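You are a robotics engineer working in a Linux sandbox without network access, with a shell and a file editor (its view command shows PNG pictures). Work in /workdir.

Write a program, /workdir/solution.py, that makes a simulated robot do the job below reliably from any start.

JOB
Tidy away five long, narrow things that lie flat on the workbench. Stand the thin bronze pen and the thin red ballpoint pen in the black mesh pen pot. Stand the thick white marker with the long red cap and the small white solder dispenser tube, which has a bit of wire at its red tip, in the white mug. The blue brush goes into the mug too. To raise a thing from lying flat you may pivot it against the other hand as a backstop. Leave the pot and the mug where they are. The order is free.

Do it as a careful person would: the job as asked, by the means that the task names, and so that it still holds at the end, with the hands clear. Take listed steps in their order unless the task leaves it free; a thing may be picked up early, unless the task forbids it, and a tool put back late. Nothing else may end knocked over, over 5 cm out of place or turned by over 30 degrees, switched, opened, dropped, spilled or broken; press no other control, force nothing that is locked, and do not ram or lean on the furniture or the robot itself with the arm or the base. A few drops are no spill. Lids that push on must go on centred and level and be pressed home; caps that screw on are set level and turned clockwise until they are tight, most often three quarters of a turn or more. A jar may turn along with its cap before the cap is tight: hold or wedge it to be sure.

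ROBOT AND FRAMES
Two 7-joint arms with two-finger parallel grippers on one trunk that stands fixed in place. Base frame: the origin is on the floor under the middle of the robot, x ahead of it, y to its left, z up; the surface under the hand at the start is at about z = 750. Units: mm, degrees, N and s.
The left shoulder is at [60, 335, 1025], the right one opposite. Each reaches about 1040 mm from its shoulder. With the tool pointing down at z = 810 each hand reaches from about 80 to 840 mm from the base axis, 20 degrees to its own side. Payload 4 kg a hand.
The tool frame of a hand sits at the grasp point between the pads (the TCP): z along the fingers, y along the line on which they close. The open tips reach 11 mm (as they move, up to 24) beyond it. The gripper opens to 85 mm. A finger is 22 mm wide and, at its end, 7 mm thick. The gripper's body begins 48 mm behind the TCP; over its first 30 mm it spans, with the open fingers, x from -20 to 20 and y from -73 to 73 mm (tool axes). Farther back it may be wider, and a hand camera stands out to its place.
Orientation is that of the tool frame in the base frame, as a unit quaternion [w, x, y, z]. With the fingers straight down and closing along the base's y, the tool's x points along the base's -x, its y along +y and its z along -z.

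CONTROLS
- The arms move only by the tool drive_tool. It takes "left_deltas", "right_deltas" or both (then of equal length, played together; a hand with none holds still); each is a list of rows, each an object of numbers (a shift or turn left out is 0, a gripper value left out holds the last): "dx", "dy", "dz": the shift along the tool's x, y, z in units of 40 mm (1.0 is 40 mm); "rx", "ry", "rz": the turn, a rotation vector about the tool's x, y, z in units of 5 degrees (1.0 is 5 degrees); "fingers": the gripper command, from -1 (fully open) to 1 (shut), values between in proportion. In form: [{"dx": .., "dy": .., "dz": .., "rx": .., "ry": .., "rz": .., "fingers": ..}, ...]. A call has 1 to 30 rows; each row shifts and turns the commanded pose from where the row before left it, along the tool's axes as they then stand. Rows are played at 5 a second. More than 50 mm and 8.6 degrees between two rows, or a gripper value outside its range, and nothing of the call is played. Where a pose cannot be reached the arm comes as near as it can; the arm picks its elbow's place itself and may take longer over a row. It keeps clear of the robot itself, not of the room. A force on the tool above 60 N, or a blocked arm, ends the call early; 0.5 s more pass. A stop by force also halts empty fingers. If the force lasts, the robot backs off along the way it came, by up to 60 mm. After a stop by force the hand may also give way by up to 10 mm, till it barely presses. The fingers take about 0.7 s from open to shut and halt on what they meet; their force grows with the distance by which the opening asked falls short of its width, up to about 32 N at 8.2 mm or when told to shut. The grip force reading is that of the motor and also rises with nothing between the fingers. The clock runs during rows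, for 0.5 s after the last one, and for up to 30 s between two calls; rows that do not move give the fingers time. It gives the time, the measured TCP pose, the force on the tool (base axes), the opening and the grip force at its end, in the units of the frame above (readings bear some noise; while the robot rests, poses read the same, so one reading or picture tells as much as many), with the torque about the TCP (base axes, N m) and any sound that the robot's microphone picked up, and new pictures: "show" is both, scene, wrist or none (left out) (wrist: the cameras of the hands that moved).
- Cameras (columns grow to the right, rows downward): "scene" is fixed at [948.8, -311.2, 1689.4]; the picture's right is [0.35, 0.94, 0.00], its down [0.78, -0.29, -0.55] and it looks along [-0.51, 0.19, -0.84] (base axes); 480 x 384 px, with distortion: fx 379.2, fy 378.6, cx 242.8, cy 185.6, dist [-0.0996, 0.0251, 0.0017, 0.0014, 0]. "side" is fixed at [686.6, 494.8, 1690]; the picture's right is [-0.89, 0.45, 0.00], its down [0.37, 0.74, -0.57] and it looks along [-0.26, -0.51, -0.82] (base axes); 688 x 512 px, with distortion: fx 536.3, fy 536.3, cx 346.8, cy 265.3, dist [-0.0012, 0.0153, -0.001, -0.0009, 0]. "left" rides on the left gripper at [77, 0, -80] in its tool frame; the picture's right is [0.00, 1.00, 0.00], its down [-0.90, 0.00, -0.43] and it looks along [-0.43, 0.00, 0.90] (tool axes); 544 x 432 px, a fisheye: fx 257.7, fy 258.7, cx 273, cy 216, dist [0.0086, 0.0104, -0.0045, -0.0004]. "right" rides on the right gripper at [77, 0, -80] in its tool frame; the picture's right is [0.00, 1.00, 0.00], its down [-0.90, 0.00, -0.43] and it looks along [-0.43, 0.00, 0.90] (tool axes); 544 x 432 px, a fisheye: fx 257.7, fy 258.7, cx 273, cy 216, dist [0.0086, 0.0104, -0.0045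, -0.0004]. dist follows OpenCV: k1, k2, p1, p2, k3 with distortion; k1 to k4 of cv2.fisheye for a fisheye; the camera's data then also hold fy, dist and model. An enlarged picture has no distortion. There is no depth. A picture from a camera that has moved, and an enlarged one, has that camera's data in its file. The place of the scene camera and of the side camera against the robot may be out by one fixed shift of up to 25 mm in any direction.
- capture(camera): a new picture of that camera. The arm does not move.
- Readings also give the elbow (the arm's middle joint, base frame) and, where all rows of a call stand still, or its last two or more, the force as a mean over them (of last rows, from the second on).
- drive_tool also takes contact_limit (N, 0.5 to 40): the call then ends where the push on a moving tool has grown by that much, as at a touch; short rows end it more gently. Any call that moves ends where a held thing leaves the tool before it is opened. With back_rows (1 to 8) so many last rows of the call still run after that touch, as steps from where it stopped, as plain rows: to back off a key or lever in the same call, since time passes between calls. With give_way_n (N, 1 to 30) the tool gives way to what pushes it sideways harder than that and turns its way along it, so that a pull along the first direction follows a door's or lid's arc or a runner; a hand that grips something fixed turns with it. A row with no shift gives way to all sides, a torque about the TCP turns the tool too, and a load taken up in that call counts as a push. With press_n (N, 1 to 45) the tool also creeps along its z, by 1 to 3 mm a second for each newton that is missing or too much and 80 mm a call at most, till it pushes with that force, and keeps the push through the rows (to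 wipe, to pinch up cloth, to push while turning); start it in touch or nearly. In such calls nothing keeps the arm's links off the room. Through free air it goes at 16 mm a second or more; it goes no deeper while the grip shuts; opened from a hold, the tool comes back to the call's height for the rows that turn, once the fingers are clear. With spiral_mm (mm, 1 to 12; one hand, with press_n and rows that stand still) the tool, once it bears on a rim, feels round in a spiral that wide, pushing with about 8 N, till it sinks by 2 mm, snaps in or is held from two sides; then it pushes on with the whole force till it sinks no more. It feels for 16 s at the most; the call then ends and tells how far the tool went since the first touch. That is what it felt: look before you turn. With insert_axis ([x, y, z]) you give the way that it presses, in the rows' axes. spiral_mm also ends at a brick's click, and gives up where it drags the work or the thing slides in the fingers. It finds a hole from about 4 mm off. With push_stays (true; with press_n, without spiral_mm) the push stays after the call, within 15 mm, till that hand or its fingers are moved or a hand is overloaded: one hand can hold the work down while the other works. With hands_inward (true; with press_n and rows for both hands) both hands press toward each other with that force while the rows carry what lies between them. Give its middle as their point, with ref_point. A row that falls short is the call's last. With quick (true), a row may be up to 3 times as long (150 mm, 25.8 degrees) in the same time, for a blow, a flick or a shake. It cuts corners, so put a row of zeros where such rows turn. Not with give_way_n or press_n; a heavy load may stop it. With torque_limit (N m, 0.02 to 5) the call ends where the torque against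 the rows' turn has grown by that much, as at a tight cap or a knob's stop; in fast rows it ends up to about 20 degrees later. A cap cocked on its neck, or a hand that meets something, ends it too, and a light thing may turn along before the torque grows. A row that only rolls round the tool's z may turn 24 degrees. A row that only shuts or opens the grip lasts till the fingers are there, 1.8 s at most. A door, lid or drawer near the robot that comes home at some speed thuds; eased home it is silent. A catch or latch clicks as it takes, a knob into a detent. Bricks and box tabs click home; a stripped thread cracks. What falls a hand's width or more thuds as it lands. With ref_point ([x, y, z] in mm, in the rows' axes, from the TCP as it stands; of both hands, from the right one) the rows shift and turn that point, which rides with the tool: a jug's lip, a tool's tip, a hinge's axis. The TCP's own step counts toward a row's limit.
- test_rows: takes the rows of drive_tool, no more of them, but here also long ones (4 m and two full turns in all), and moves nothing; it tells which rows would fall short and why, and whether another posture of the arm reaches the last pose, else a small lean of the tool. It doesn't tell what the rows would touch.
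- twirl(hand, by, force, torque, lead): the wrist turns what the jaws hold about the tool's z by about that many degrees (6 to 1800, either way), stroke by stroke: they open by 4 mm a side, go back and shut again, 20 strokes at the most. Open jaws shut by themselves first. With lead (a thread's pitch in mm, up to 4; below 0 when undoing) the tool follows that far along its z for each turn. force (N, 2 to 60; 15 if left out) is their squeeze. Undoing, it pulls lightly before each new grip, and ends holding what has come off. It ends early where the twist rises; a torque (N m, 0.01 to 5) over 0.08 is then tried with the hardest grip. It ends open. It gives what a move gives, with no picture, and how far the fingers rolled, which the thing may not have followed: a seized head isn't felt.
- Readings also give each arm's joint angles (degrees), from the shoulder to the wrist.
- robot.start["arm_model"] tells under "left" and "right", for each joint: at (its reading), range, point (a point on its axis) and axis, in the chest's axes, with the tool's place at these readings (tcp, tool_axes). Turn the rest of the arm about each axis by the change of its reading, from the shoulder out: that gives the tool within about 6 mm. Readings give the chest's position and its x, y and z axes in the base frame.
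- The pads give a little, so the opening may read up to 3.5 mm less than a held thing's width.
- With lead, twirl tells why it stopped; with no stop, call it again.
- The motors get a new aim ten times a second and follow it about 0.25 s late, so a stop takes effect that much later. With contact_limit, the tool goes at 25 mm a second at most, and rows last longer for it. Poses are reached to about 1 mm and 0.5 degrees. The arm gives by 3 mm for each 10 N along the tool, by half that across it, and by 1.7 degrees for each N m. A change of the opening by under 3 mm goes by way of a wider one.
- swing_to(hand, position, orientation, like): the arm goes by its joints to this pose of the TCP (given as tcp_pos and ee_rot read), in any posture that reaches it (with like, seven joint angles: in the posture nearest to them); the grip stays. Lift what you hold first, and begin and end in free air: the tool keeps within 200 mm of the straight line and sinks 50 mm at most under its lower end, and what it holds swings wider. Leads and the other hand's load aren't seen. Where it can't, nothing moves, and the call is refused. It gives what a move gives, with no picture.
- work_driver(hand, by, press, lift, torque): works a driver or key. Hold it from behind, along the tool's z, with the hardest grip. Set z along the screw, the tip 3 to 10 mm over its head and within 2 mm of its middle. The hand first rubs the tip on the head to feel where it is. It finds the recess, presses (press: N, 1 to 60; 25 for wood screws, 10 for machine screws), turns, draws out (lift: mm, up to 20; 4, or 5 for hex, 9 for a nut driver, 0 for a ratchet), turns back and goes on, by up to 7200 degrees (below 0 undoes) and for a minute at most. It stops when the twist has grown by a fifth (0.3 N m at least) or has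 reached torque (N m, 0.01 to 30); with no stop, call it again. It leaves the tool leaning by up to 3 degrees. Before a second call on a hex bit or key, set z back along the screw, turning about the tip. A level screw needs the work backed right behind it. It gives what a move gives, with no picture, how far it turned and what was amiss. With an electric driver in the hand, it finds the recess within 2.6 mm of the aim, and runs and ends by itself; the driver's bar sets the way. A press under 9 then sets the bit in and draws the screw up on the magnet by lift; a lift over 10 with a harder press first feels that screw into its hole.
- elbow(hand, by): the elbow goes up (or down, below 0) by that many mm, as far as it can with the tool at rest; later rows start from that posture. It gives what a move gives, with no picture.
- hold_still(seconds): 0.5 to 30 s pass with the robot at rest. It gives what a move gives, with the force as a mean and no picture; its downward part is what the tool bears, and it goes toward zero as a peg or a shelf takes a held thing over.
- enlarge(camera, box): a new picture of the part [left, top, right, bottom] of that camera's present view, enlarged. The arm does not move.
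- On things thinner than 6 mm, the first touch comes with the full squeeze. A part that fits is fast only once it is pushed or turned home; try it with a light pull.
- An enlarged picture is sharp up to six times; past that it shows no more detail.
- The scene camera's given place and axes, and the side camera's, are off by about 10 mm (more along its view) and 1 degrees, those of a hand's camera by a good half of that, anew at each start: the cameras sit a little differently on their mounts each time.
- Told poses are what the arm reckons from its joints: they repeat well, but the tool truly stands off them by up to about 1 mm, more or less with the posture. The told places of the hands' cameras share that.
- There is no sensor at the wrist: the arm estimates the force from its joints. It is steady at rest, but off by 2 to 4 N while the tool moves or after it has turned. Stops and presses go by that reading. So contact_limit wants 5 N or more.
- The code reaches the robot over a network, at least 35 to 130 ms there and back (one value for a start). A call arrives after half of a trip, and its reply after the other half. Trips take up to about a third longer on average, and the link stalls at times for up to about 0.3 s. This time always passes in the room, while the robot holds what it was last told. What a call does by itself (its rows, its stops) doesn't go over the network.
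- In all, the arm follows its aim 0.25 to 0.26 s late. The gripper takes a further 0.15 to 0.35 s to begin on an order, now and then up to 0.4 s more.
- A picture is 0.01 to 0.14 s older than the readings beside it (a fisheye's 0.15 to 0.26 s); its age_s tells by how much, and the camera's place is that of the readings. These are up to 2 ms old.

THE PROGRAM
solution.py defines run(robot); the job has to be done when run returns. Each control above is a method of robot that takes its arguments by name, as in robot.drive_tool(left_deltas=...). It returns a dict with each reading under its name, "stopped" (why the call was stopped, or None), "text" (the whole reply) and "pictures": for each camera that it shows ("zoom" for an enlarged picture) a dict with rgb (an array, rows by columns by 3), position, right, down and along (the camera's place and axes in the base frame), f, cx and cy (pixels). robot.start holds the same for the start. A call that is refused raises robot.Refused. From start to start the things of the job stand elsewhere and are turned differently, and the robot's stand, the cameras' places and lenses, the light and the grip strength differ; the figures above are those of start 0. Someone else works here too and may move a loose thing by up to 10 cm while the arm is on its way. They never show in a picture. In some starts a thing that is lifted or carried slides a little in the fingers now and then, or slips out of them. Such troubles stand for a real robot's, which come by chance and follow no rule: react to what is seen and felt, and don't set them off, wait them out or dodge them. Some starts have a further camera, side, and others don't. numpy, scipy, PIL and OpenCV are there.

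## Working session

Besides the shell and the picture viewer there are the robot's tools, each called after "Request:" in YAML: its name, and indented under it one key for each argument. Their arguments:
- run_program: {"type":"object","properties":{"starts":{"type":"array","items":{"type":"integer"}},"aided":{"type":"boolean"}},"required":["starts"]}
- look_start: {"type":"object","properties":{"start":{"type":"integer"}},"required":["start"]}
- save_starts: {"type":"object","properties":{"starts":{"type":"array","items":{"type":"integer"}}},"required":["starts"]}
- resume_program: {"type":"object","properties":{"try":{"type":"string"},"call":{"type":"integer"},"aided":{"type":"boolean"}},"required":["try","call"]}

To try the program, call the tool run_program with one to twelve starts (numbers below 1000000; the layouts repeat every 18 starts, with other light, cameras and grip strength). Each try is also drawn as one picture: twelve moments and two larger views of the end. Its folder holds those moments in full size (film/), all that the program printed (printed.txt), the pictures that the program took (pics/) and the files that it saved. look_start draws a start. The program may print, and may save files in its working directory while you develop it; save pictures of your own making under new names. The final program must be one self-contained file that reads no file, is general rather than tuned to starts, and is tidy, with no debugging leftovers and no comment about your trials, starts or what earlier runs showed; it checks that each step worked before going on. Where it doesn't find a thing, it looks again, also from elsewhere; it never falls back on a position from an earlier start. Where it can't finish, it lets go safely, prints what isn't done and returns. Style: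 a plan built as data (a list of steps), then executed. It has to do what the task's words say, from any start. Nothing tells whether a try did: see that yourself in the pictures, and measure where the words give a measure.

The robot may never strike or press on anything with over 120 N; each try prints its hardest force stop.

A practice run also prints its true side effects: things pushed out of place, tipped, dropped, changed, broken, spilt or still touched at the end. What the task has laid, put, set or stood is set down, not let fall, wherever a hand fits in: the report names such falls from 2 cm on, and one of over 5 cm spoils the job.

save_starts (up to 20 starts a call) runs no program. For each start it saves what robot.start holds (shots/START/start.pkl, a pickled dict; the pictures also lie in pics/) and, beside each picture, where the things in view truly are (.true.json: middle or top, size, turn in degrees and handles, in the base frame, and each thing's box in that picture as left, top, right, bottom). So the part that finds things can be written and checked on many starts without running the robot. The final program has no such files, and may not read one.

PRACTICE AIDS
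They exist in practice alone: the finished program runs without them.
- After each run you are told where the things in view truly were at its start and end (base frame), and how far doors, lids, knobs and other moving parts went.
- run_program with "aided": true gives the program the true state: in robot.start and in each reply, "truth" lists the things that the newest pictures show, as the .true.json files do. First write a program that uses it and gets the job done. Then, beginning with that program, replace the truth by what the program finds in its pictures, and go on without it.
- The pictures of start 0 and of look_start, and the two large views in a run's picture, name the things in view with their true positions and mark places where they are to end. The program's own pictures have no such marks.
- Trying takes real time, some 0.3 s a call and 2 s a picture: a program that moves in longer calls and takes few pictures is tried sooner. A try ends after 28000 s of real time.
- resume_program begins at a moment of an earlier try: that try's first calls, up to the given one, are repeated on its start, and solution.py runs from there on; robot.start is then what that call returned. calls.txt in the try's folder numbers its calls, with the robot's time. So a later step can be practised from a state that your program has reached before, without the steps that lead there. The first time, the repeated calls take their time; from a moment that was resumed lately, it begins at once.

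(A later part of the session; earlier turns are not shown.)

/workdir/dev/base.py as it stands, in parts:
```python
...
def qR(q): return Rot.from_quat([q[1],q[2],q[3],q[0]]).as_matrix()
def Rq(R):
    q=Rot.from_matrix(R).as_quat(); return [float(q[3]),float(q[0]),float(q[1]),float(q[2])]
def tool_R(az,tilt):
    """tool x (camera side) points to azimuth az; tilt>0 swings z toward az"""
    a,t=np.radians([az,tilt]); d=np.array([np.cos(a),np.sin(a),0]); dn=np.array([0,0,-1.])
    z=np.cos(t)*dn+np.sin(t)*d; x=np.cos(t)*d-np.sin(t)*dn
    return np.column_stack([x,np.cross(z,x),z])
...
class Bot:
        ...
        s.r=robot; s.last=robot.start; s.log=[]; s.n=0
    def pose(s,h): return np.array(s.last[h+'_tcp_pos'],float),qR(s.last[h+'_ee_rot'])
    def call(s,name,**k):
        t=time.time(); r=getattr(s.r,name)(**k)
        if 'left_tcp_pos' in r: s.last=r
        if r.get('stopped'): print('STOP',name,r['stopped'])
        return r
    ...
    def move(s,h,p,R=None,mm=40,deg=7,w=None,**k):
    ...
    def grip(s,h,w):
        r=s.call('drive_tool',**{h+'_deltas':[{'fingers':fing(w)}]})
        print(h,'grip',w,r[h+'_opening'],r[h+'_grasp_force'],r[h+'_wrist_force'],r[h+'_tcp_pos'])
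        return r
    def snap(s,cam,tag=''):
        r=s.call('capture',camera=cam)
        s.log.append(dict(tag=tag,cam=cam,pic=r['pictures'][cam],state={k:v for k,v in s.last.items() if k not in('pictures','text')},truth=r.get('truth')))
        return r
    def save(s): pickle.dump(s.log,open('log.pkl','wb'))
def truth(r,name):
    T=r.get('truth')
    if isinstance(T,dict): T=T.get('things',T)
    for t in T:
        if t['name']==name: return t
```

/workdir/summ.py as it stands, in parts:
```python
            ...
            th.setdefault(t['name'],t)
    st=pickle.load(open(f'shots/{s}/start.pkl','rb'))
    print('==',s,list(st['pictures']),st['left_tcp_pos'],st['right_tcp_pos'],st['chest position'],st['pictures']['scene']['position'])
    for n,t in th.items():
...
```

View /workdir/v/a.png

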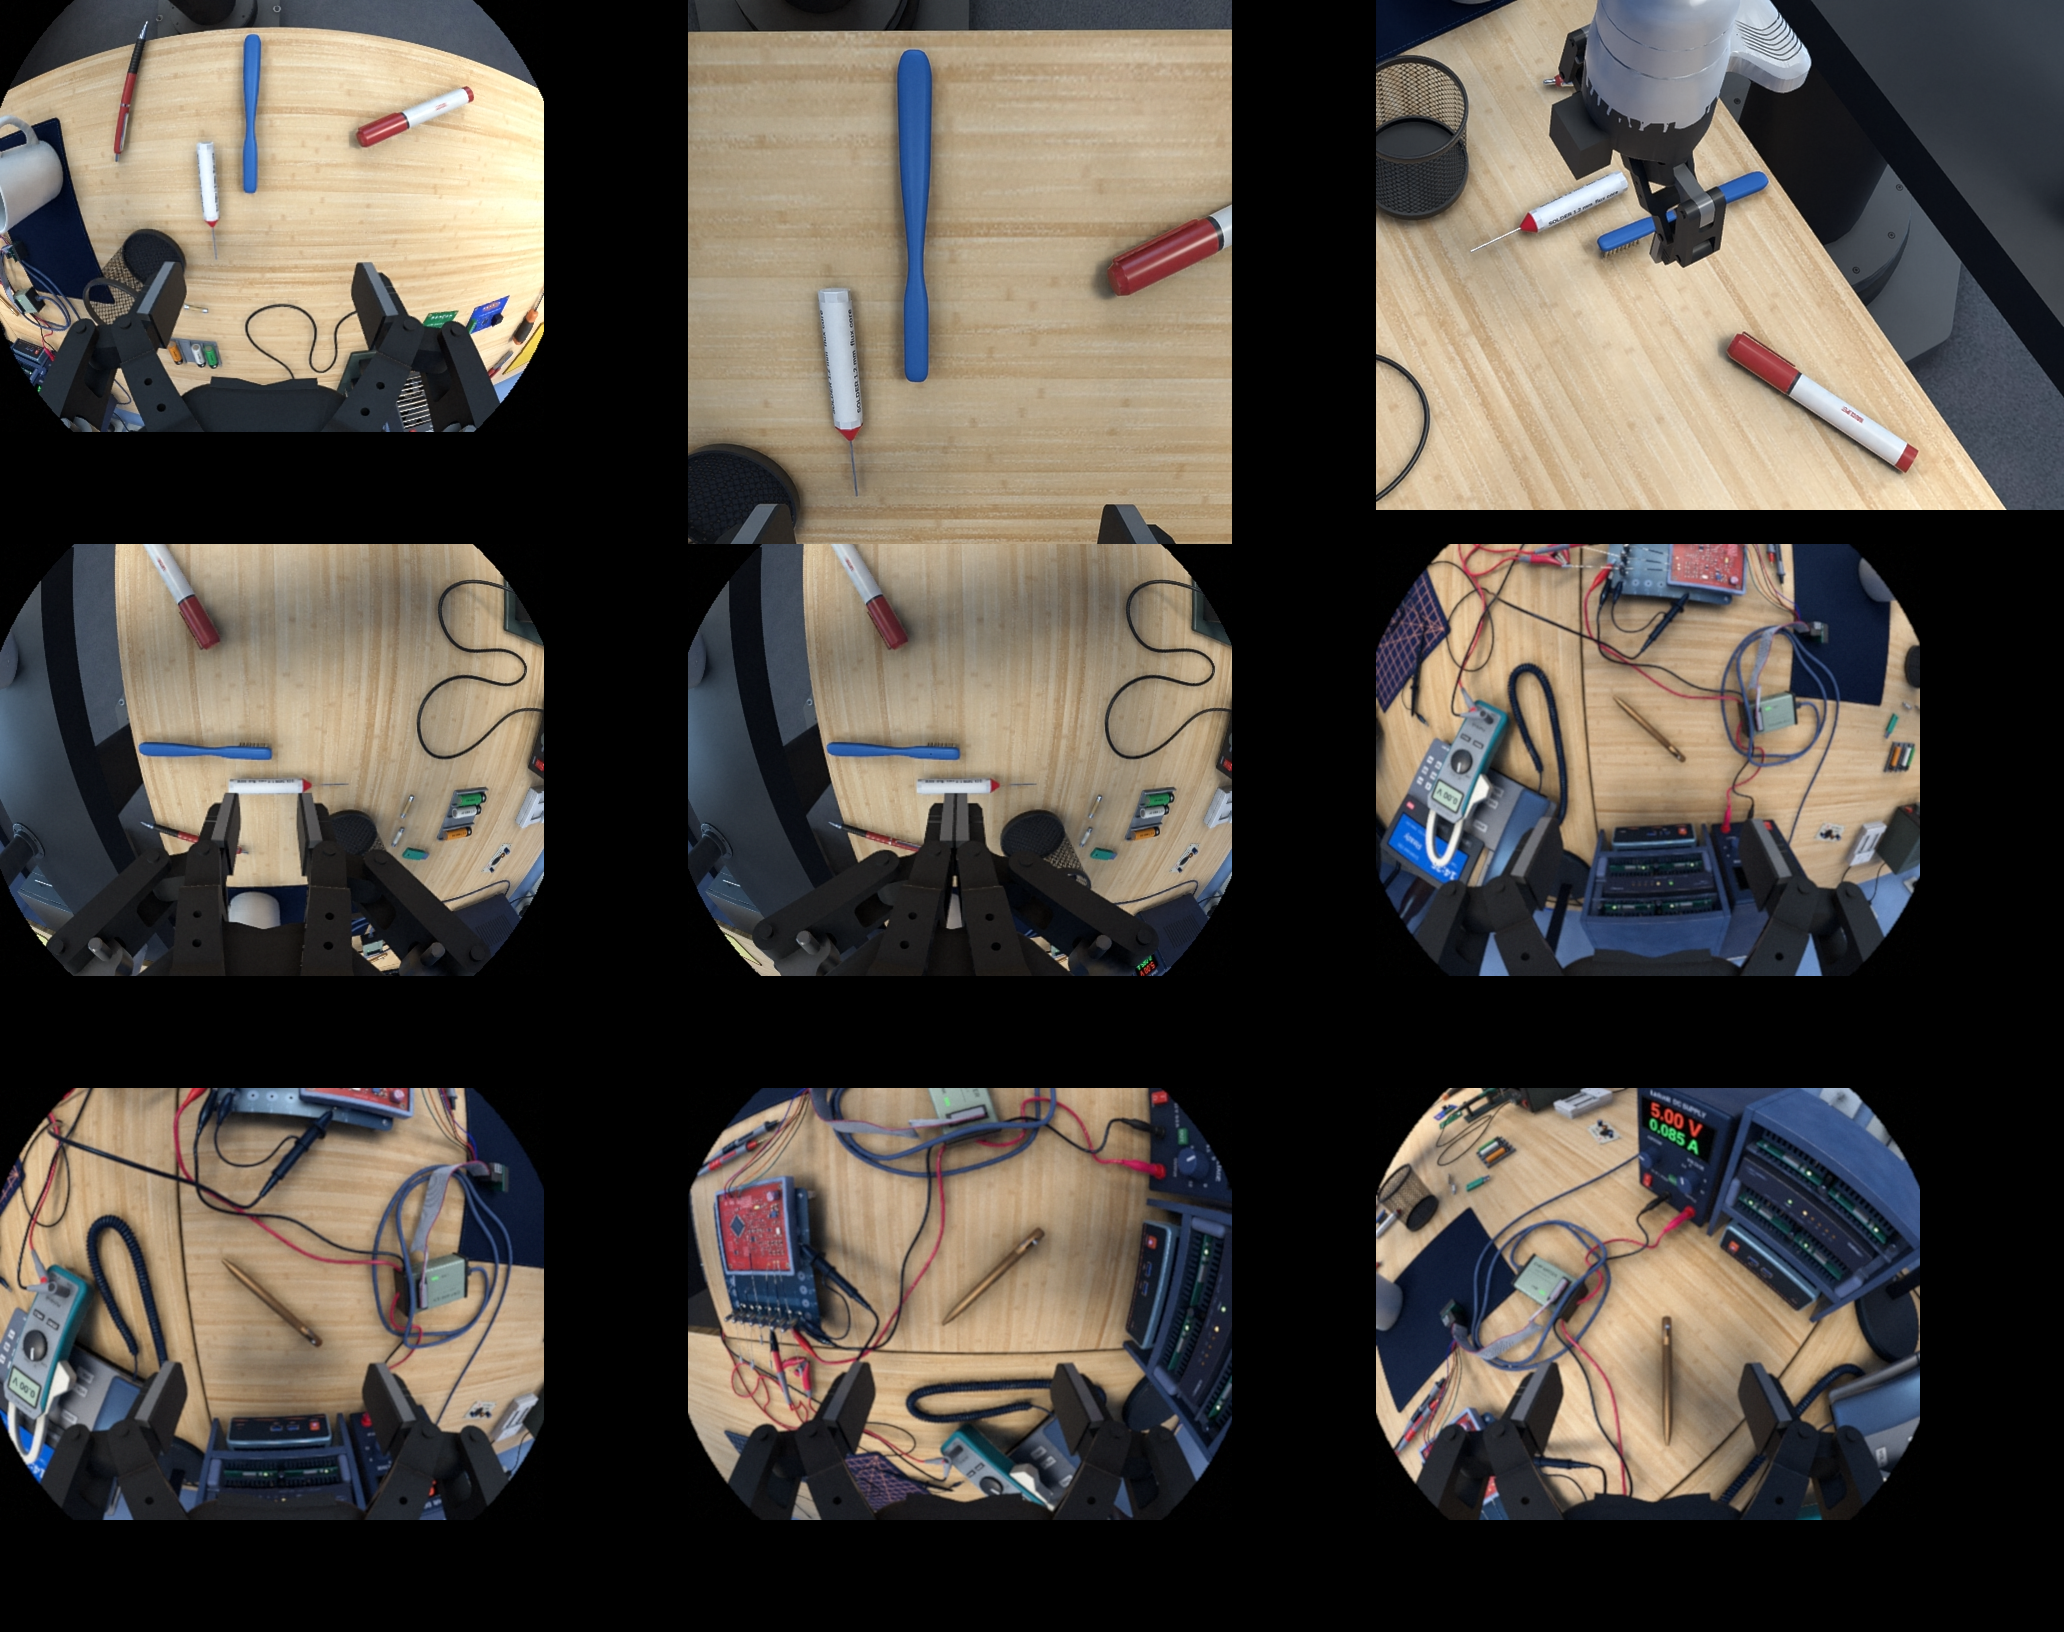

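View /workdir/runs/002_start0/film.png

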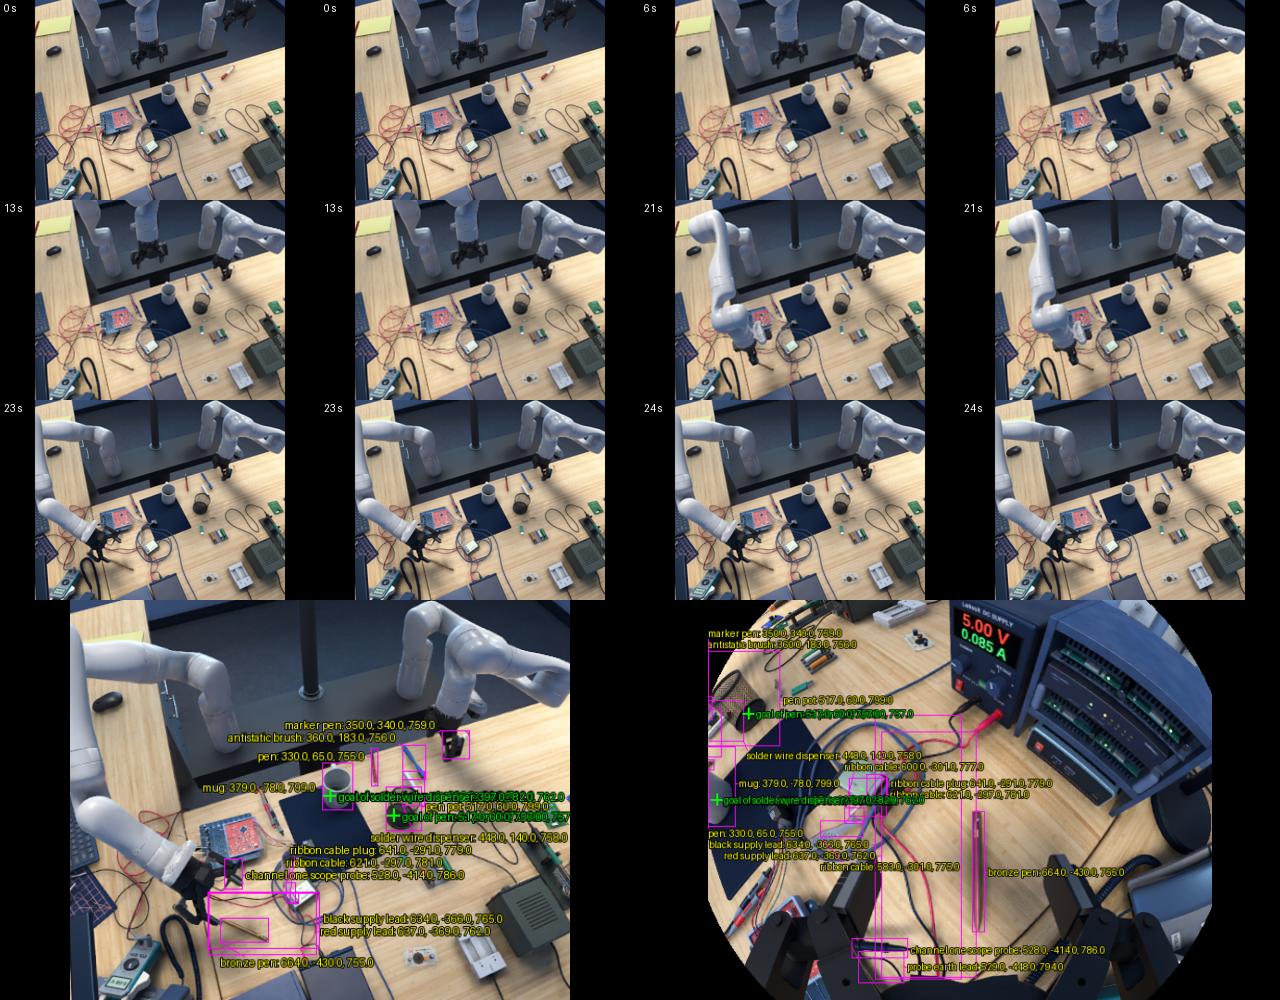

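```bash
cd /workdir; cat > dev/camgeo.py <<'E'
import numpy as np, cv2
def project(c,P):
    P=np.asarray(P,float); R=np.array([c['right'],c['down'],c['along']]); X=(P-np.asarray(c['position']))@R.T
    d=c.get('dist'); m=c.get('model')
    if m=='fisheye':
        r=np.hypot(X[...,0],X[...,1])+1e-9; t=np.arctan2(r,X[...,2]); t2=t*t
        s=t*(1+t2*(d[0]+t2*(d[1]+t2*(d[2]+t2*d[3]))))/r; x=X[...,0]*s;y=X[...,1]*s
    else:
        x=X[...,0]/X[...,2];y=X[...,1]/X[...,2]
        if d is not None:
            r2=x*x+y*y; k=1+r2*(d[0]+r2*(d[1]+r2*d[4]))
            x,y=x*k+2*d[2]*x*y+d[3]*(r2+2*x*x),y*k+d[2]*(r2+2*y*y)+2*d[3]*x*y
    return np.stack([c['cx']+c['f']*x,c['cy']+c.get('fy',c['f'])*y],-1)
E
cat > t1.py <<'E'
import sys; sys.path.insert(0,'dev')
from camgeo import *; import pickle
tiles=[]
for s in range(0,18):
    st=pickle.load(open(f'shots/{s}/start.pkl','rb')); c=st['pictures']['side']
    for h in('left','right'):
        u=project(c,np.array(st[h+'_tcp_pos'])+[0,0,80])
        t=cv2.getRectSubPix(c['rgb'],(200,200),tuple(map(float,u)))[...,::-1].copy()
        t=(255*(t/255.)**.6).astype(np.uint8)
        cv2.putText(t,f'{s}{h[0]}',(2,14),0,.5,(0,255,255)); tiles.append(t)
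cv2.imwrite('v/a.png',np.vstack([np.hstack(tiles[i:i+9]) for i in range(0,36,9)]))
for s in range(18):
    st=pickle.load(open(f'shots/{s}/start.pkl','rb'))
    o=[]
    for h in('left','right'):
        c=st['pictures'][h]; o+=[(c['position']-st[h+'_tcp_pos']).round(1),c['along'],c['f'],c['rgb'].shape[:2],c.get('model')]
    print(s,*o,st['left_ee_rot'],st['right_ee_rot'])
E
python3 t1.py
```

```text
0 [-75.9  -0.2  81.6] [ 4.302e-01 -3.000e-04 -9.027e-01] 257.7 (432, 544) fisheye [-77.1   0.4  81.5] [ 4.303e-01 -7.000e-04 -9.027e-01] 257.7 (432, 544) fisheye [0.0, -0.001, 1.0, 0.0] [0.0, 0.0, 1.0, 0.0]
1 [-78.   -0.4  81.2] [ 4.304e-01 -5.000e-04 -9.027e-01] 257.7 (432, 544) fisheye [-76.6  -0.3  81.4] [ 0.4306  0.0018 -0.9026] 257.7 (432, 544) fisheye [0.0, 0.0, 1.0, 0.0] [0.0, 0.0, 1.0, 0.001]
2 [-76.4  -0.7  81.3] [ 0.4307 -0.0015 -0.9025] 257.7 (432, 544) fisheye [-76.8   0.2  81.6] [ 4.309e-01  1.000e-04 -9.023e-01] 257.7 (432, 544) fisheye [0.0, 0.001, 1.0, -0.001] [0.001, 0.0, 1.0, 0.0]
3 [-76.3  -0.7  81.1] [ 4.301e-01  4.000e-04 -9.028e-01] 257.7 (432, 544) fisheye [-76.7   0.2  81.3] [ 0.4302 -0.     -0.9028] 257.7 (432, 544) fisheye [0.0, 0.001, 1.0, 0.001] [0.0, 0.001, 1.0, 0.0]
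4 [-78.    0.1  81.4] [ 0.4308  0.0014 -0.9025] 257.7 (432, 544) fisheye [-76.8  -0.1  82. ] [ 0.4292  0.0011 -0.9033] 257.7 (432, 544) fisheye [0.0, 0.001, 1.0, 0.0] [-0.001, 0.004, 1.0, 0.002]
5 [-77.1   1.1  81.2] [ 0.4297  0.0013 -0.903 ] 257.7 (432, 544) fisheye [-77.    0.1  81.1] [ 4.302e-01  7.000e-04 -9.028e-01] 257.7 (432, 544) fisheye [0.0, 0.0, 1.0, 0.0] [0.0, 0.001, 1.0, 0.0]
6 [-76.    0.3  81.4] [ 0.4288 -0.0013 -0.9034] 257.7 (432, 544) fisheye [-77.2   0.3  81.3] [ 4.293e-01  7.000e-04 -9.032e-01] 257.7 (432, 544) fisheye [0.0, 0.001, 1.0, -0.001] [0.001, 0.0, 1.0, 0.0]
7 [-77.1  -0.6  81.3] [ 4.300e-01 -2.000e-04 -9.029e-01] 257.7 (432, 544) fisheye [-76.7   0.1  81.3] [ 0.4296 -0.0013 -0.9031] 257.7 (432, 544) fisheye [0.0, 0.001, 1.0, 0.0] [0.0, 0.001, 1.0, 0.0]
8 [-77.4  -0.4  81.4] [ 0.4308 -0.0015 -0.9024] 257.7 (432, 544) fisheye [-77.    0.   81.3] [ 0.4321 -0.0017 -0.9018] 257.7 (432, 544) fisheye [0.0, 0.001, 1.0, 0.0] [0.0, 0.001, 1.0, 0.0]
9 [-78.6   0.1  80.8] [ 4.298e-01 -1.000e-04 -9.029e-01] 257.7 (432, 544) fisheye [-77.2  -0.4  81.5] [ 0.4313 -0.0012 -0.9022] 257.7 (432, 544) fisheye [-0.001, -0.001, 1.0, 0.0] [0.0, 0.0, 1.0, 0.0]
10 [-76.8   1.2  81.4] [ 4.285e-01 -5.000e-04 -9.035e-01] 257.7 (432, 544) fisheye [-77.8   0.1  81.6] [ 4.298e-01 -7.000e-04 -9.029e-01] 257.7 (432, 544) fisheye [0.0, 0.0, 1.0, 0.0] [0.0, 0.0, 1.0, 0.0]
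11 [-75.9  -0.2  81.3] [ 0.43   -0.0022 -0.9029] 257.7 (432, 544) fisheye [-77.    0.7  81.6] [ 0.4313 -0.0012 -0.9023] 257.7 (432, 544) fisheye [0.0, 0.0, 1.0, 0.0] [0.001, 0.0, 1.0, 0.001]
12 [-76.2   0.8  81.2] [ 0.4281 -0.0012 -0.9037] 257.7 (432, 544) fisheye [-77.1   0.4  81.3] [ 4.286e-01 -9.000e-04 -9.035e-01] 257.7 (432, 544) fisheye [0.0, 0.001, 1.0, 0.0] [0.0, 0.0, 1.0, 0.0]
13 [-76.4   1.   81.5] [ 4.310e-01 -5.000e-04 -9.023e-01] 257.7 (432, 544) fisheye [-77.3   0.4  81.6] [ 0.4287  0.0011 -0.9034] 257.7 (432, 544) fisheye [0.001, 0.001, 1.0, 0.0] [-0.001, 0.0, 1.0, 0.0]
14 [-77.9   0.5  81.3] [ 4.304e-01 -6.000e-04 -9.027e-01] 257.7 (432, 544) fisheye [-77.   -0.4  82. ] [ 4.286e-01 -7.000e-04 -9.036e-01] 257.7 (432, 544) fisheye [0.0, 0.0, 1.0, 0.0] [-0.001, 0.0, 1.0, 0.0]
15 [-77.2   0.9  81.1] [ 4.323e-01  4.000e-04 -9.017e-01] 257.7 (432, 544) fisheye [-77.4   0.1  81.2] [ 0.4323 -0.0011 -0.9017] 257.7 (432, 544) fisheye [0.0, 0.0, 1.0, 0.0] [0.0, 0.003, 1.0, 0.0]
16 [-78.1  -0.6  80.9] [ 0.4302 -0.0013 -0.9027] 257.7 (432, 544) fisheye [-76.8  -0.1  81.4] [ 4.309e-01  2.000e-04 -9.024e-01] 257.7 (432, 544) fisheye [0.0, 0.001, 1.0, 0.0] [0.0, 0.0, 1.0, 0.0]
17 [-76.5  -0.9  81.6] [ 4.316e-01  6.000e-04 -9.020e-01] 257.7 (432, 544) fisheye [-76.5   0.2  81.9] [ 0.4303  0.0014 -0.9027] 257.7 (432, 544) fisheye [0.0, 0.0, 1.0, 0.0] [-0.001, -0.002, 1.0, 0.0]
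```

View /workdir/v/a.png

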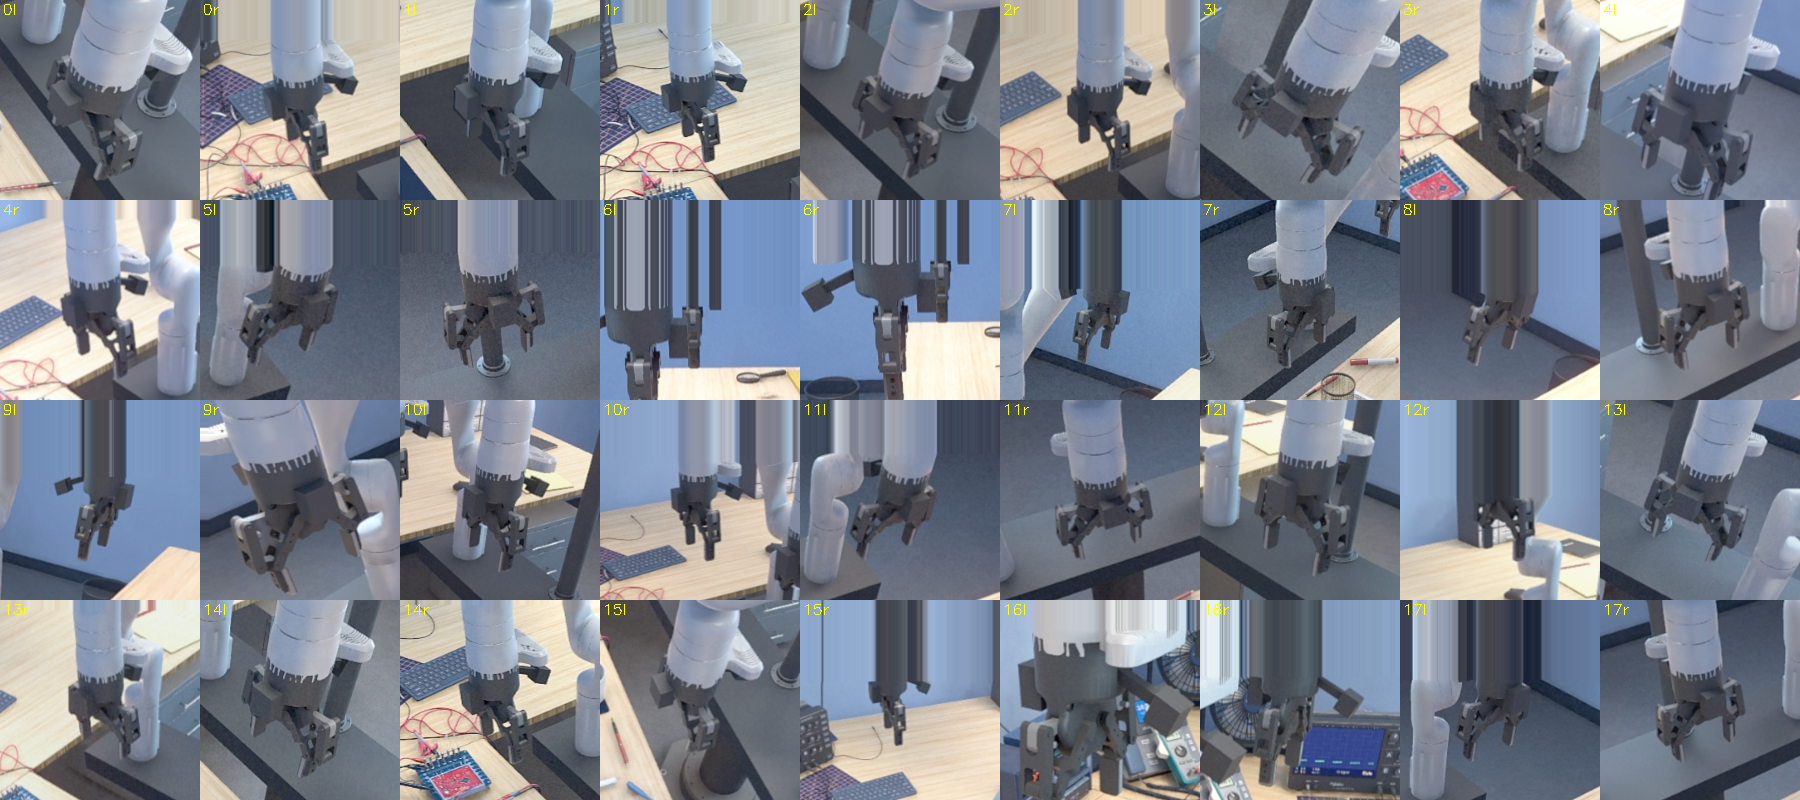

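```bash
cd /workdir; cat > dev/kin.py <<'E'
class Arm:
    def __init__(s,start,h):
        m=start['arm_model'][h]; o=np.array(start['chest position']); A=np.array(start['chest axes']).T
        s.q0=np.radians(m['at']); s.lim=np.radians(m['range'])
        s.p=np.array(m['point'])@A.T+o; a=np.array(m['axis'])@A.T; s.a=a/np.linalg.norm(a,axis=1)[:,None]
        s.tcp=A@np.array(m['tcp'])+o; s.R=Rot.from_matrix(A@np.array(m['tool_axes']).T).as_matrix()
        s.K=np.array([np.cross(np.eye(3),v) for v in s.a]); s.K2=s.K@s.K
    def fk(s,q):
        d=q-s.q0; E=np.eye(3)+np.sin(d)[:,None,None]*s.K+(1-np.cos(d))[:,None,None]*s.K2
        R=np.eye(3); t=np.zeros(3); P=np.empty((7,3)); A=np.empty((7,3))
        for i in range(7):
            P[i]=R@s.p[i]+t; A[i]=R@s.a[i]; R=R@E[i]; t=P[i]-R@s.p[i]
        return R@s.tcp+t,R@s.R,P,A
    def ik(s,q,p,R,it=30):
        q=q.copy()
        for _ in range(it):
            pp,RR,P,A=s.fk(q)
            e=np.r_[(p-pp)/1000,Rot.from_matrix(R@RR.T).as_rotvec()]
            if np.abs(e).max()<1e-4: return q
            J=np.vstack([np.cross(A,(pp-P)/1000).T,A.T])
            dq=J.T@np.linalg.solve(J@J.T+1e-5*np.eye(6),e)
            q+=dq*min(1,.3/np.abs(dq).max())
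        return None
E
cat > t1.py <<'E'
exec(open('dev/base.py').read()); exec(open('dev/kin.py').read())
np.set_printoptions(suppress=True,precision=1,linewidth=150)
st=pickle.load(open('shots/0/start.pkl','rb')); log=pickle.load(open('runs/002_start0/log.pkl','rb'))
arms={h:Arm(st,h) for h in('left','right')}
for h in arms:
  prev=st
  for l in log:
    if l['cam']!=h: continue
    s=l['state']; a=arms[h]; q=np.radians(s[h+'_joint angles']); p,R,P,A=a.fk(q)
    Rm=qR(s[h+'_ee_rot']); c=l['pic']
    qq=np.radians(prev[h+'_joint angles']); p0,R0,_,_=a.fk(qq); rv=Rot.from_matrix(R0.T@R).as_rotvec()
    for u in np.linspace(0,1,20): qq=a.ik(qq,p0+(p-p0)*u,R0@Rot.from_rotvec(rv*u).as_matrix())
    print(h,p-s[h+'_tcp_pos'],np.degrees(Rot.from_matrix(R@Rm.T).as_rotvec()),'cam',Rm.T@(c['position']-s[h+'_tcp_pos']),R.T@(c['position']-p),np.degrees(q),np.degrees(qq-q))
    prev=s
E
python3 t1.py
```

```text
left [0.  0.1 0.2] [ 0.  0. -0.] cam [ 76.   -0.  -81.2] [ 76.1  -0.1 -81. ] [  8.6  22.6 -14.2 108.9   7.1  49.5 153.5] [ 0.9 -0.1  1.2  0.  -0.6 -0.1  0.6]
left [-0.4 -0.2  0.2] [-0.  -0.  -0.1] cam [ 76.4   0.6 -81.3] [ 76.6   0.9 -81.2] [ -18.3   86.2 -120.9  108.3   75.6  117.4  175.4] [ 10.1 -59.8  83.5   0.4 -55.7 -66.2  55.7]
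left [0.  0.2 0. ] [-0.1 -0.1  0. ] cam [ 77.1   1.  -81.5] [ 76.8   1.  -81.6] [ -18.    86.  -120.6  108.5   75.5  117.4  175.4] [ 0.   0.1 -0.1  0.   0.   0.1 -0. ]
left [0.3 0.1 0.1] [-0.1 -0.1 -0.1] cam [ 77.1   1.2 -81.4] [ 76.9   0.9 -81.4] [ -17.8   85.8 -120.4  109.3   75.7  117.3  175.2] [ 0.   0.  -0.1  0.   0.   0.1 -0. ]
left [ 0.4 -0.1  0.3] [-0.1 -0.   0. ] cam [ 77.    1.2 -81.4] [ 76.9   0.8 -81.3] [ -17.8   85.8 -120.4  109.2   75.7  117.3  175.2] [ 0.  0. -0.  0.  0.  0. -0.]
left [ 0.4 -0.1  0.3] [-0.1 -0.   0. ] cam [ 77.    1.2 -81.4] [ 76.9   0.8 -81.3] [ -17.8   85.8 -120.4  109.2   75.7  117.3  175.2] [0. 0. 0. 0. 0. 0. 0.]
right [0.  0.7 0.1] [-0.  -0.   0.1] cam [ 77.4   0.2 -80.9] [ 77.4  -0.4 -80.8] [-24.8  45.7 -37.3  53.7  25.5  87.5 175.6] [ 1.1 -0.6  3.1  0.1 -2.2 -0.5  1.2]
right [-0.2  0.4  0.3] [-0.  -0.   0.1] cam [ 77.2   0.3 -81.8] [ 77.   -0.1 -81.5] [-26.2  49.3 -35.8  66.3  28.   72.3 172. ] [-0.  0. -0.  0.  0.  0. -0.]
right [-0.4  0.3 -0.1] [ 0.  -0.  -0.1] cam [ 77.6  -0.3 -81.6] [ 77.3   0.  -81.6] [-17.1  46.  -15.1  65.9  11.6  69.9  92.4] [ 0.1 -0.   0.2  0.  -0.1 -0.   0.1]
right [0.3 0.2 0.3] [-0.  -0.1  0.1] cam [ 78.1  -0.4 -81.1] [ 77.7  -0.4 -81.1] [-53.4  47.8 -37.2  92.8 -29.3  36.8  98.6] [ 0.1 -0.1  0.3  0.  -0.3  0.1  0.3]
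```

```bash
cd /workdir; python3 -c "
import pickle
for s in range(18):
    st=pickle.load(open(f'shots/{s}/start.pkl','rb'))
    print(s,[(st['pictures'][c]['position'].round().tolist(),st['pictures'][c]['along'].round(2).tolist(),st['pictures'][c]['f']) for c in('scene','side')])
"
cat > dev/e2.py <<'E'
def run(robot):
    b=Bot(robot)
    c=robot.start['pictures']['side']
    def zoom(P,r,tag):
        u=project(c,P); k=c['f']*r/np.dot(np.array(P)-c['position'],c['along'])
        o=b.call('enlarge',camera='side',box=[int(u[0]-k),int(u[1]-k),int(u[0]+k),int(u[1]+k)])
        b.log.append(dict(tag=tag,cam='side',pic=o['pictures']['zoom'],state={k:v for k,v in b.last.items() if k not in('pictures','text')}))
    P=np.array([480,-200,920.])
    v=P+[0,0,80]-c['position']; v/=np.linalg.norm(v); az=np.degrees(np.arctan2(v[1],v[0])); el=np.degrees(np.arcsin(-v[2])); print(az,el)
    z=np.array([0,0,-1.]); z-=z@v*v; z/=np.linalg.norm(z); y=v; R=np.column_stack([np.cross(y,z),y,z])
    b.move('right',P,tool_R(az,0),w=20)
    R1=R@Rot.from_euler('z',90,degrees=True).as_matrix()
    b.move('right',P,R1); zoom(P-R[:,2]*90,140,'a')
    b.grip('right',45); zoom(P-R[:,2]*90,140,'a'); b.grip('right',20)
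    b.move('right',P,R1@Rot.from_euler('z',90,degrees=True).as_matrix()); zoom(P-R[:,2]*90,140,'b')
    b.save()
E
cat dev/base.py dev/camgeo.py dev/e2.py > solution.py
```

```text
0 [([949.0, -311.0, 1689.0], [-0.51, 0.19, -0.84], 379.2), ([687.0, 495.0, 1690.0], [-0.26, -0.51, -0.82], 536.3)]
1 [([958.0, -630.0, 1549.0], [-0.49, 0.46, -0.74], 358.8), ([893.0, 762.0, 1776.0], [-0.33, -0.63, -0.7], 701.6)]
2 [([833.0, -606.0, 1604.0], [-0.36, 0.49, -0.8], 338.8), ([983.0, 631.0, 1856.0], [-0.36, -0.53, -0.77], 701.6)]
3 [([893.0, -545.0, 1585.0], [-0.48, 0.43, -0.76], 340.8), ([858.0, 357.0, 1646.0], [-0.4, -0.46, -0.79], 537.4)]
4 [([935.0, -526.0, 1578.0], [-0.51, 0.42, -0.75], 346.5), ([906.0, 468.0, 1579.0], [-0.48, -0.48, -0.73], 538.9)]
5 [([737.0, -823.0, 1400.0], [-0.3, 0.73, -0.61], 339.4), ([973.0, -305.0, 1702.0], [-0.49, 0.2, -0.85], 527.7)]
6 [([920.0, 968.0, 1620.0], [-0.32, -0.75, -0.57], 476.8), ([468.0, -863.0, 1403.0], [0.04, 0.79, -0.61], 562.8)]
7 [([990.0, 151.0, 1774.0], [-0.55, -0.16, -0.82], 336.3), ([880.0, -623.0, 1563.0], [-0.43, 0.53, -0.73], 470.0)]
8 [([956.0, 557.0, 1605.0], [-0.46, -0.5, -0.74], 340.6), ([1020.0, -485.0, 1604.0], [-0.5, 0.39, -0.77], 533.5)]
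9 [([764.0, 628.0, 2035.0], [-0.21, -0.5, -0.84], 369.6), ([824.0, -833.0, 1469.0], [-0.43, 0.61, -0.66], 511.6)]
10 [([818.0, -747.0, 1512.0], [-0.31, 0.64, -0.7], 332.4), ([878.0, 771.0, 1523.0], [-0.34, -0.64, -0.69], 478.6)]
11 [([866.0, 300.0, 1691.0], [-0.38, -0.37, -0.85], 368.8), ([972.0, -291.0, 1691.0], [-0.49, 0.21, -0.84], 506.2)]
12 [([332.0, -1114.0, 1630.0], [0.19, 0.79, -0.58], 476.8), ([1002.0, 727.0, 1453.0], [-0.49, -0.64, -0.6], 560.0)]
13 [([961.0, -583.0, 1566.0], [-0.47, 0.49, -0.74], 338.8), ([985.0, 392.0, 1667.0], [-0.47, -0.39, -0.79], 499.4)]
14 [([771.0, -490.0, 1718.0], [-0.35, 0.38, -0.86], 333.2), ([805.0, 553.0, 1627.0], [-0.37, -0.52, -0.77], 545.6)]
15 [([818.0, -623.0, 1656.0], [-0.38, 0.43, -0.82], 339.3), ([627.0, 484.0, 1658.0], [-0.18, -0.57, -0.8], 426.7)]
16 [([723.0, 694.0, 1420.0], [-0.29, -0.73, -0.62], 357.5), ([119.0, 654.0, 1421.0], [0.45, -0.68, -0.59], 612.0)]
17 [([919.0, 552.0, 1626.0], [-0.4, -0.51, -0.77], 344.2), ([1050.0, -480.0, 1626.0], [-0.52, 0.35, -0.78], 530.2)]
```

Request:
run_program:
  starts: [6]
  aided: true

```text
start 6: the program ran to its end; ended at 11 s after 8 calls; force stops 0; side effects: none; picture: runs/003_start6/film.png
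truly, at the start (base frame, mm): bronze pen middle [713.0, -430.0, 755.0], turned -43.0 degrees; pen pot middle [456.0, 55.0, 799.0], turned 87.0 degrees; pen middle [357.0, 125.0, 755.0], turned 111.0 degrees; antistatic brush middle [597.0, 103.0, 756.0], turned 92.0 degrees; mug middle [446.0, -138.0, 799.0], turned -99.0 degrees; marker pen middle [363.0, 331.0, 759.0], turned 74.0 degrees; solder wire dispenser middle [498.0, 140.0, 758.0], turned -90.0 degrees; red hook-up wire middle [518.0, -286.0, 784.0]; blue hook-up wire middle [513.0, -284.0, 782.0]; black hook-up wire middle [520.0, -287.0, 781.0]; orange hook-up wire middle [525.0, -288.0, 778.0]; black test probe middle [460.0, -267.0, 756.0], turned -85.0 degrees; teal hook-up wire middle [528.0, -289.0, 775.0]; red test probe middle [431.0, -280.0, 756.0], turned -87.0 degrees; debug adapter middle [566.0, -213.0, 766.0], turned 180.0 degrees; circuit board middle [486.0, -366.0, 786.0], turned 177.0 degrees
truly, at the end (base frame, mm): bronze pen middle [713.0, -430.0, 755.0], turned -43.0 degrees; pen pot middle [456.0, 55.0, 799.0], turned 87.0 degrees; pen middle [357.0, 125.0, 755.0], turned 111.0 degrees; antistatic brush middle [597.0, 103.0, 756.0], turned 92.0 degrees; mug middle [446.0, -138.0, 799.0], turned -99.0 degrees; marker pen middle [363.0, 331.0, 759.0], turned 74.0 degrees; solder wire dispenser middle [498.0, 140.0, 758.0], turned -90.0 degrees; blue hook-up wire middle [513.0, -284.0, 782.0]; red hook-up wire middle [518.0, -286.0, 784.0]; black hook-up wire middle [520.0, -287.0, 781.0]; orange hook-up wire middle [525.0, -288.0, 778.0]; teal hook-up wire middle [528.0, -289.0, 775.0]; debug adapter middle [566.0, -213.0, 766.0], turned 180.0 degrees; black test probe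 middle [460.0, -267.0, 756.0], turned -85.0 degrees; ribbon cable middle [564.0, -237.0, 766.0], turned to -0.0 degrees (shut 0.0, open 80.0); ribbon cable middle [564.0, -254.0, 768.0], turned to 0.0 degrees (shut 0.0, open 80.0)
truly, parts that move: ribbon cable turns from 0 (shut) to 80 (open) degrees: -0 at the start, -0 to -0 on the way, -0 at the end; ribbon cable turns from 0 (shut) to 80 (open) degrees: 0 at the start, 0 to 0 on the way, 0 at the end
88.92037919725745 31.277021801996135
right move [ 480. -200.  920.] err [ 0.2  0.5 -0.6] [-0.2  0.  -0.2] F [-1.5, -1.6, -3.6] q [-0.6, 28.0, -25.9, 98.0, 14.3, 57.4, 58.3] t 3.4
right move [ 480. -200.  920.] err [ 0.8 -0.4  1. ] [ 0.5  0.1 -0. ] F [-1.7, -1.9, -3.5] q [24.7, 38.0, -15.5, 86.6, 33.0, 80.3, 37.5] t 5.0
right grip 45 44.7 0.2 [-1.3, -1.9, -3.7] [480.6, -200.1, 920.7]
right grip 20 20.1 0.0 [-1.6, -2.4, -3.4] [480.6, -200.1, 920.8]
right move [ 480. -200.  920.] err [-1.   0.2 -0.8] [-0.  -0.1  0.2] F [-1.2, -2.8, -4.8] q [38.5, 36.8, 6.4, 87.7, 22.7, 75.1, -43.3] t 11.0
```

```bash
cd /workdir; cat > t1.py <<'E'
exec(open('dev/base.py').read()); exec(open('dev/camgeo.py').read())
log=pickle.load(open('runs/003_start6/log.pkl','rb'))
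tiles=[]
for l in log:
    s=l['state']; p=np.array(s['right_tcp_pos']); R=qR(s['right_ee_rot'])
    ax=R[:,1] if l['tag']=='a' else R[:,0]
    k=2.5; U,V=np.meshgrid(np.arange(-125,125,1/k),np.arange(-220,50,1/k))
    uv=project(l['pic'],p+U[...,None]*ax+V[...,None]*R[:,2]).astype(np.float32)
    t=cv2.remap(l['pic']['rgb'],uv[...,0],uv[...,1],cv2.INTER_CUBIC)[...,::-1]; t=(255*(t/255.)**.6).astype(np.uint8).copy()
    for u in range(-120,121,20):
        for v in range(-220,50,20):
            cv2.circle(t,(int((u+125)*k),int((v+220)*k)),3 if u==0 or v==0 else 1,(0,255,255),-1)
    tiles.append(t)
cv2.imwrite('v/a.png',np.hstack(tiles))
E
python3 t1.py
```

```text
(no output)
```

View /workdir/v/a.png

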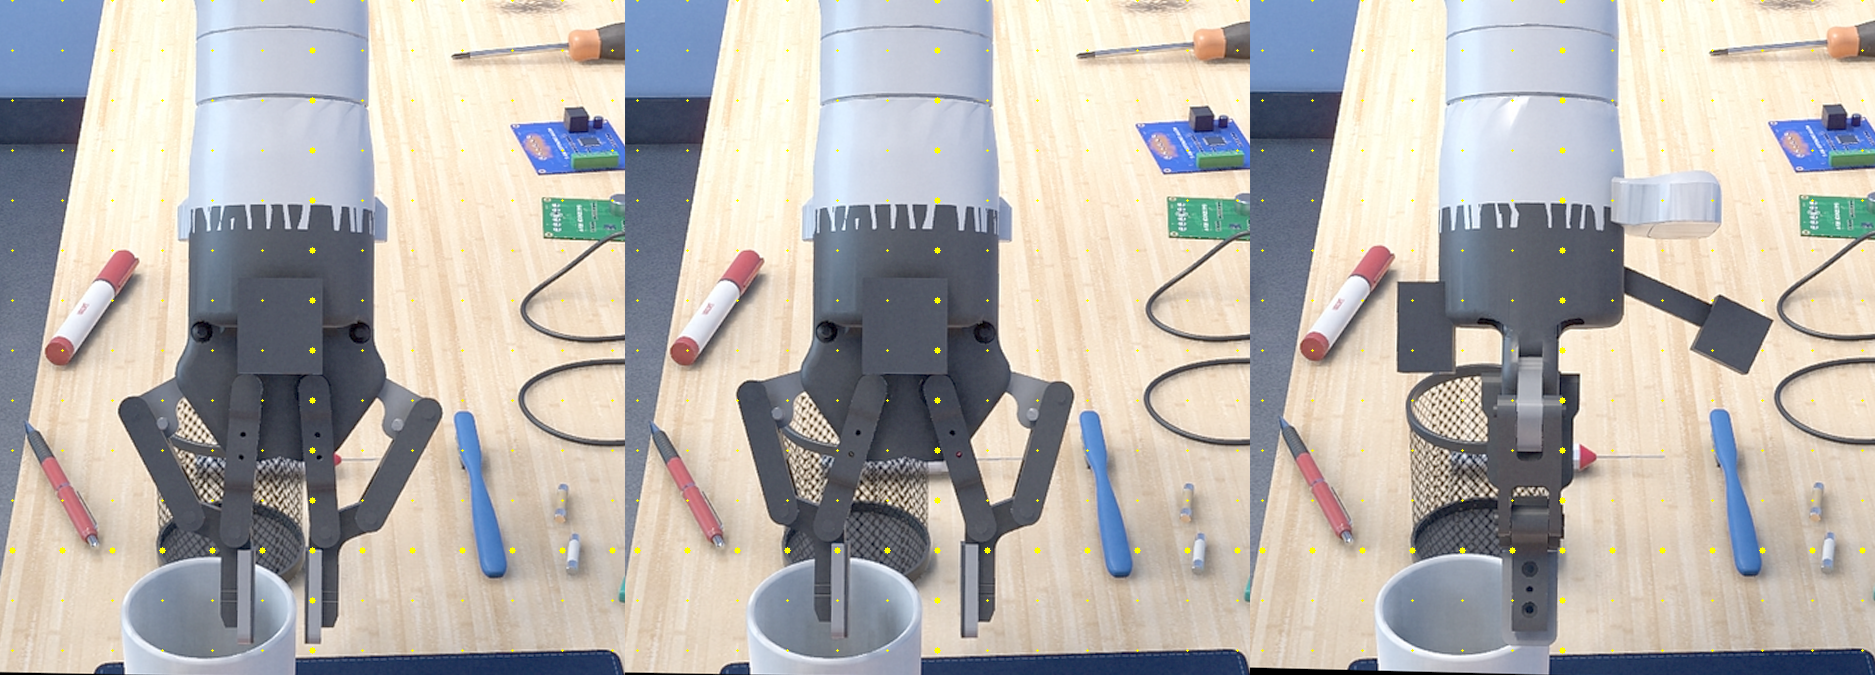

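```bash
cd /workdir; cat > dev/e3.py <<'E'
def solve(a,p,az,tilt,h,q3=0):
    sh=a.p[1]; yaw=np.degrees(np.arctan2(p[1]-sh[1],p[0]-sh[0]))
    best=None
    for w in (-360,0,360):
        q=np.radians([yaw*a.a[0][2],30,q3,90,0,60,0.]); pp,RR,_,_=a.fk(q)
        a0=np.degrees(np.arctan2(RR[1,0],RR[0,0])); rel=(az-a0+180)%360-180+w
        for u in np.linspace(0,1,12)[1:]:
            q=a.ik(q,pp+(p-pp)*u,tool_R(a0+rel*u,tilt*u))
            if q is None: break
        if q is None: continue
        m=np.degrees(np.minimum(q-a.lim[:,0],a.lim[:,1]-q).min())
        if best is None or m>best[0]: best=(m,q)
    return best
def run(robot):
    b=Bot(robot); arms={h:Arm(robot.start,h) for h in('left','right')}
    def swing(h,p,az,tilt):
        p=np.array(p,float); m,q=solve(arms[h],p,az,tilt,h)
        r=b.call('swing_to',hand=h,position=p.tolist(),orientation=Rq(tool_R(az,tilt)),like=np.degrees(q).tolist())
        print('swing',h,p,round(m),np.degrees(q).round(),r[h+'_joint angles'],r[h+'_tcp_pos'],r['t'],r['stopped'])
    T={t['name']:t for t in robot.start['truth']}
    swing('right',[520,-400,1150],0,80); b.snap('right')
    swing('right',[480,-520,1150],-45,80); b.snap('right')
    swing('right',[300,-560,1080],0,0)
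    swing('left',[520,335,1150],0,80); b.snap('left')
    def tr(name):
        r=b.call('capture',camera='side'); t=truth(r,name); print('   ',t); return t
    mug=np.array([397,-82,762.])
    # marker: axis yaw -63
    def transfer(name,c,az,L,w,s,th,cup,paz,zc):
        d=np.array([np.cos(np.radians(az)),np.sin(np.radians(az)),0]); R=tool_R(az,th)
        g=np.array([c[0],c[1],751.])-d*(L/2-s); p=g-R@[-11,0,24.5]
        swing('left',p+[0,0,130],az,th); b.grip('left',w+20); b.snap('left','above')
        b.move('left',p+[0,0,15],R); b.move('left',p,R,contact_limit=6)
        b.grip('left',0); b.snap('left','held0')
        p1,R1=b.pose('left'); foot=R1.T@(np.array([c[0],c[1],zc])+d*L/2-p1); print('foot',foot)
        b.move('left',p+[0,0,130],R); b.snap('left','held'); tr(name)
        b.move('left',p+[0,0,250],R)
        b.move('left',p+[0,0,260],tool_R(az,th-90)); tr(name)
        R2=tool_R(paz,th-90); e=cup-R2@foot
        b.move('left',(e+p)/2*[1,1,0]+[0,0,1030],tool_R((az+paz)/2,th-90))
        b.move('left',e+[0,0,150],R2); b.snap('left','over'); tr(name)
        b.move('left',e+[0,0,90],R2); b.snap('left','over')
        b.move('left',e+[0,0,1],R2,contact_limit=6); b.snap('left','in'); tr(name)
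        b.call('enlarge',camera='side',box=[270,150,420,380])
        b.grip('left',w+10); tr(name)
        b.move('left',e-R2[:,2]*60,R2); b.move('left',e-R2[:,2]*60+[0,0,100],R2); tr(name)
        b.call('enlarge',camera='side',box=[270,150,420,380])
    transfer('marker pen',T['marker pen']['centre'],-63,135,18,30,55,mug,60,759)
    b.save()
E
cat dev/base.py dev/camgeo.py dev/kin.py dev/e3.py > solution.py
```

```text
(no output)
```

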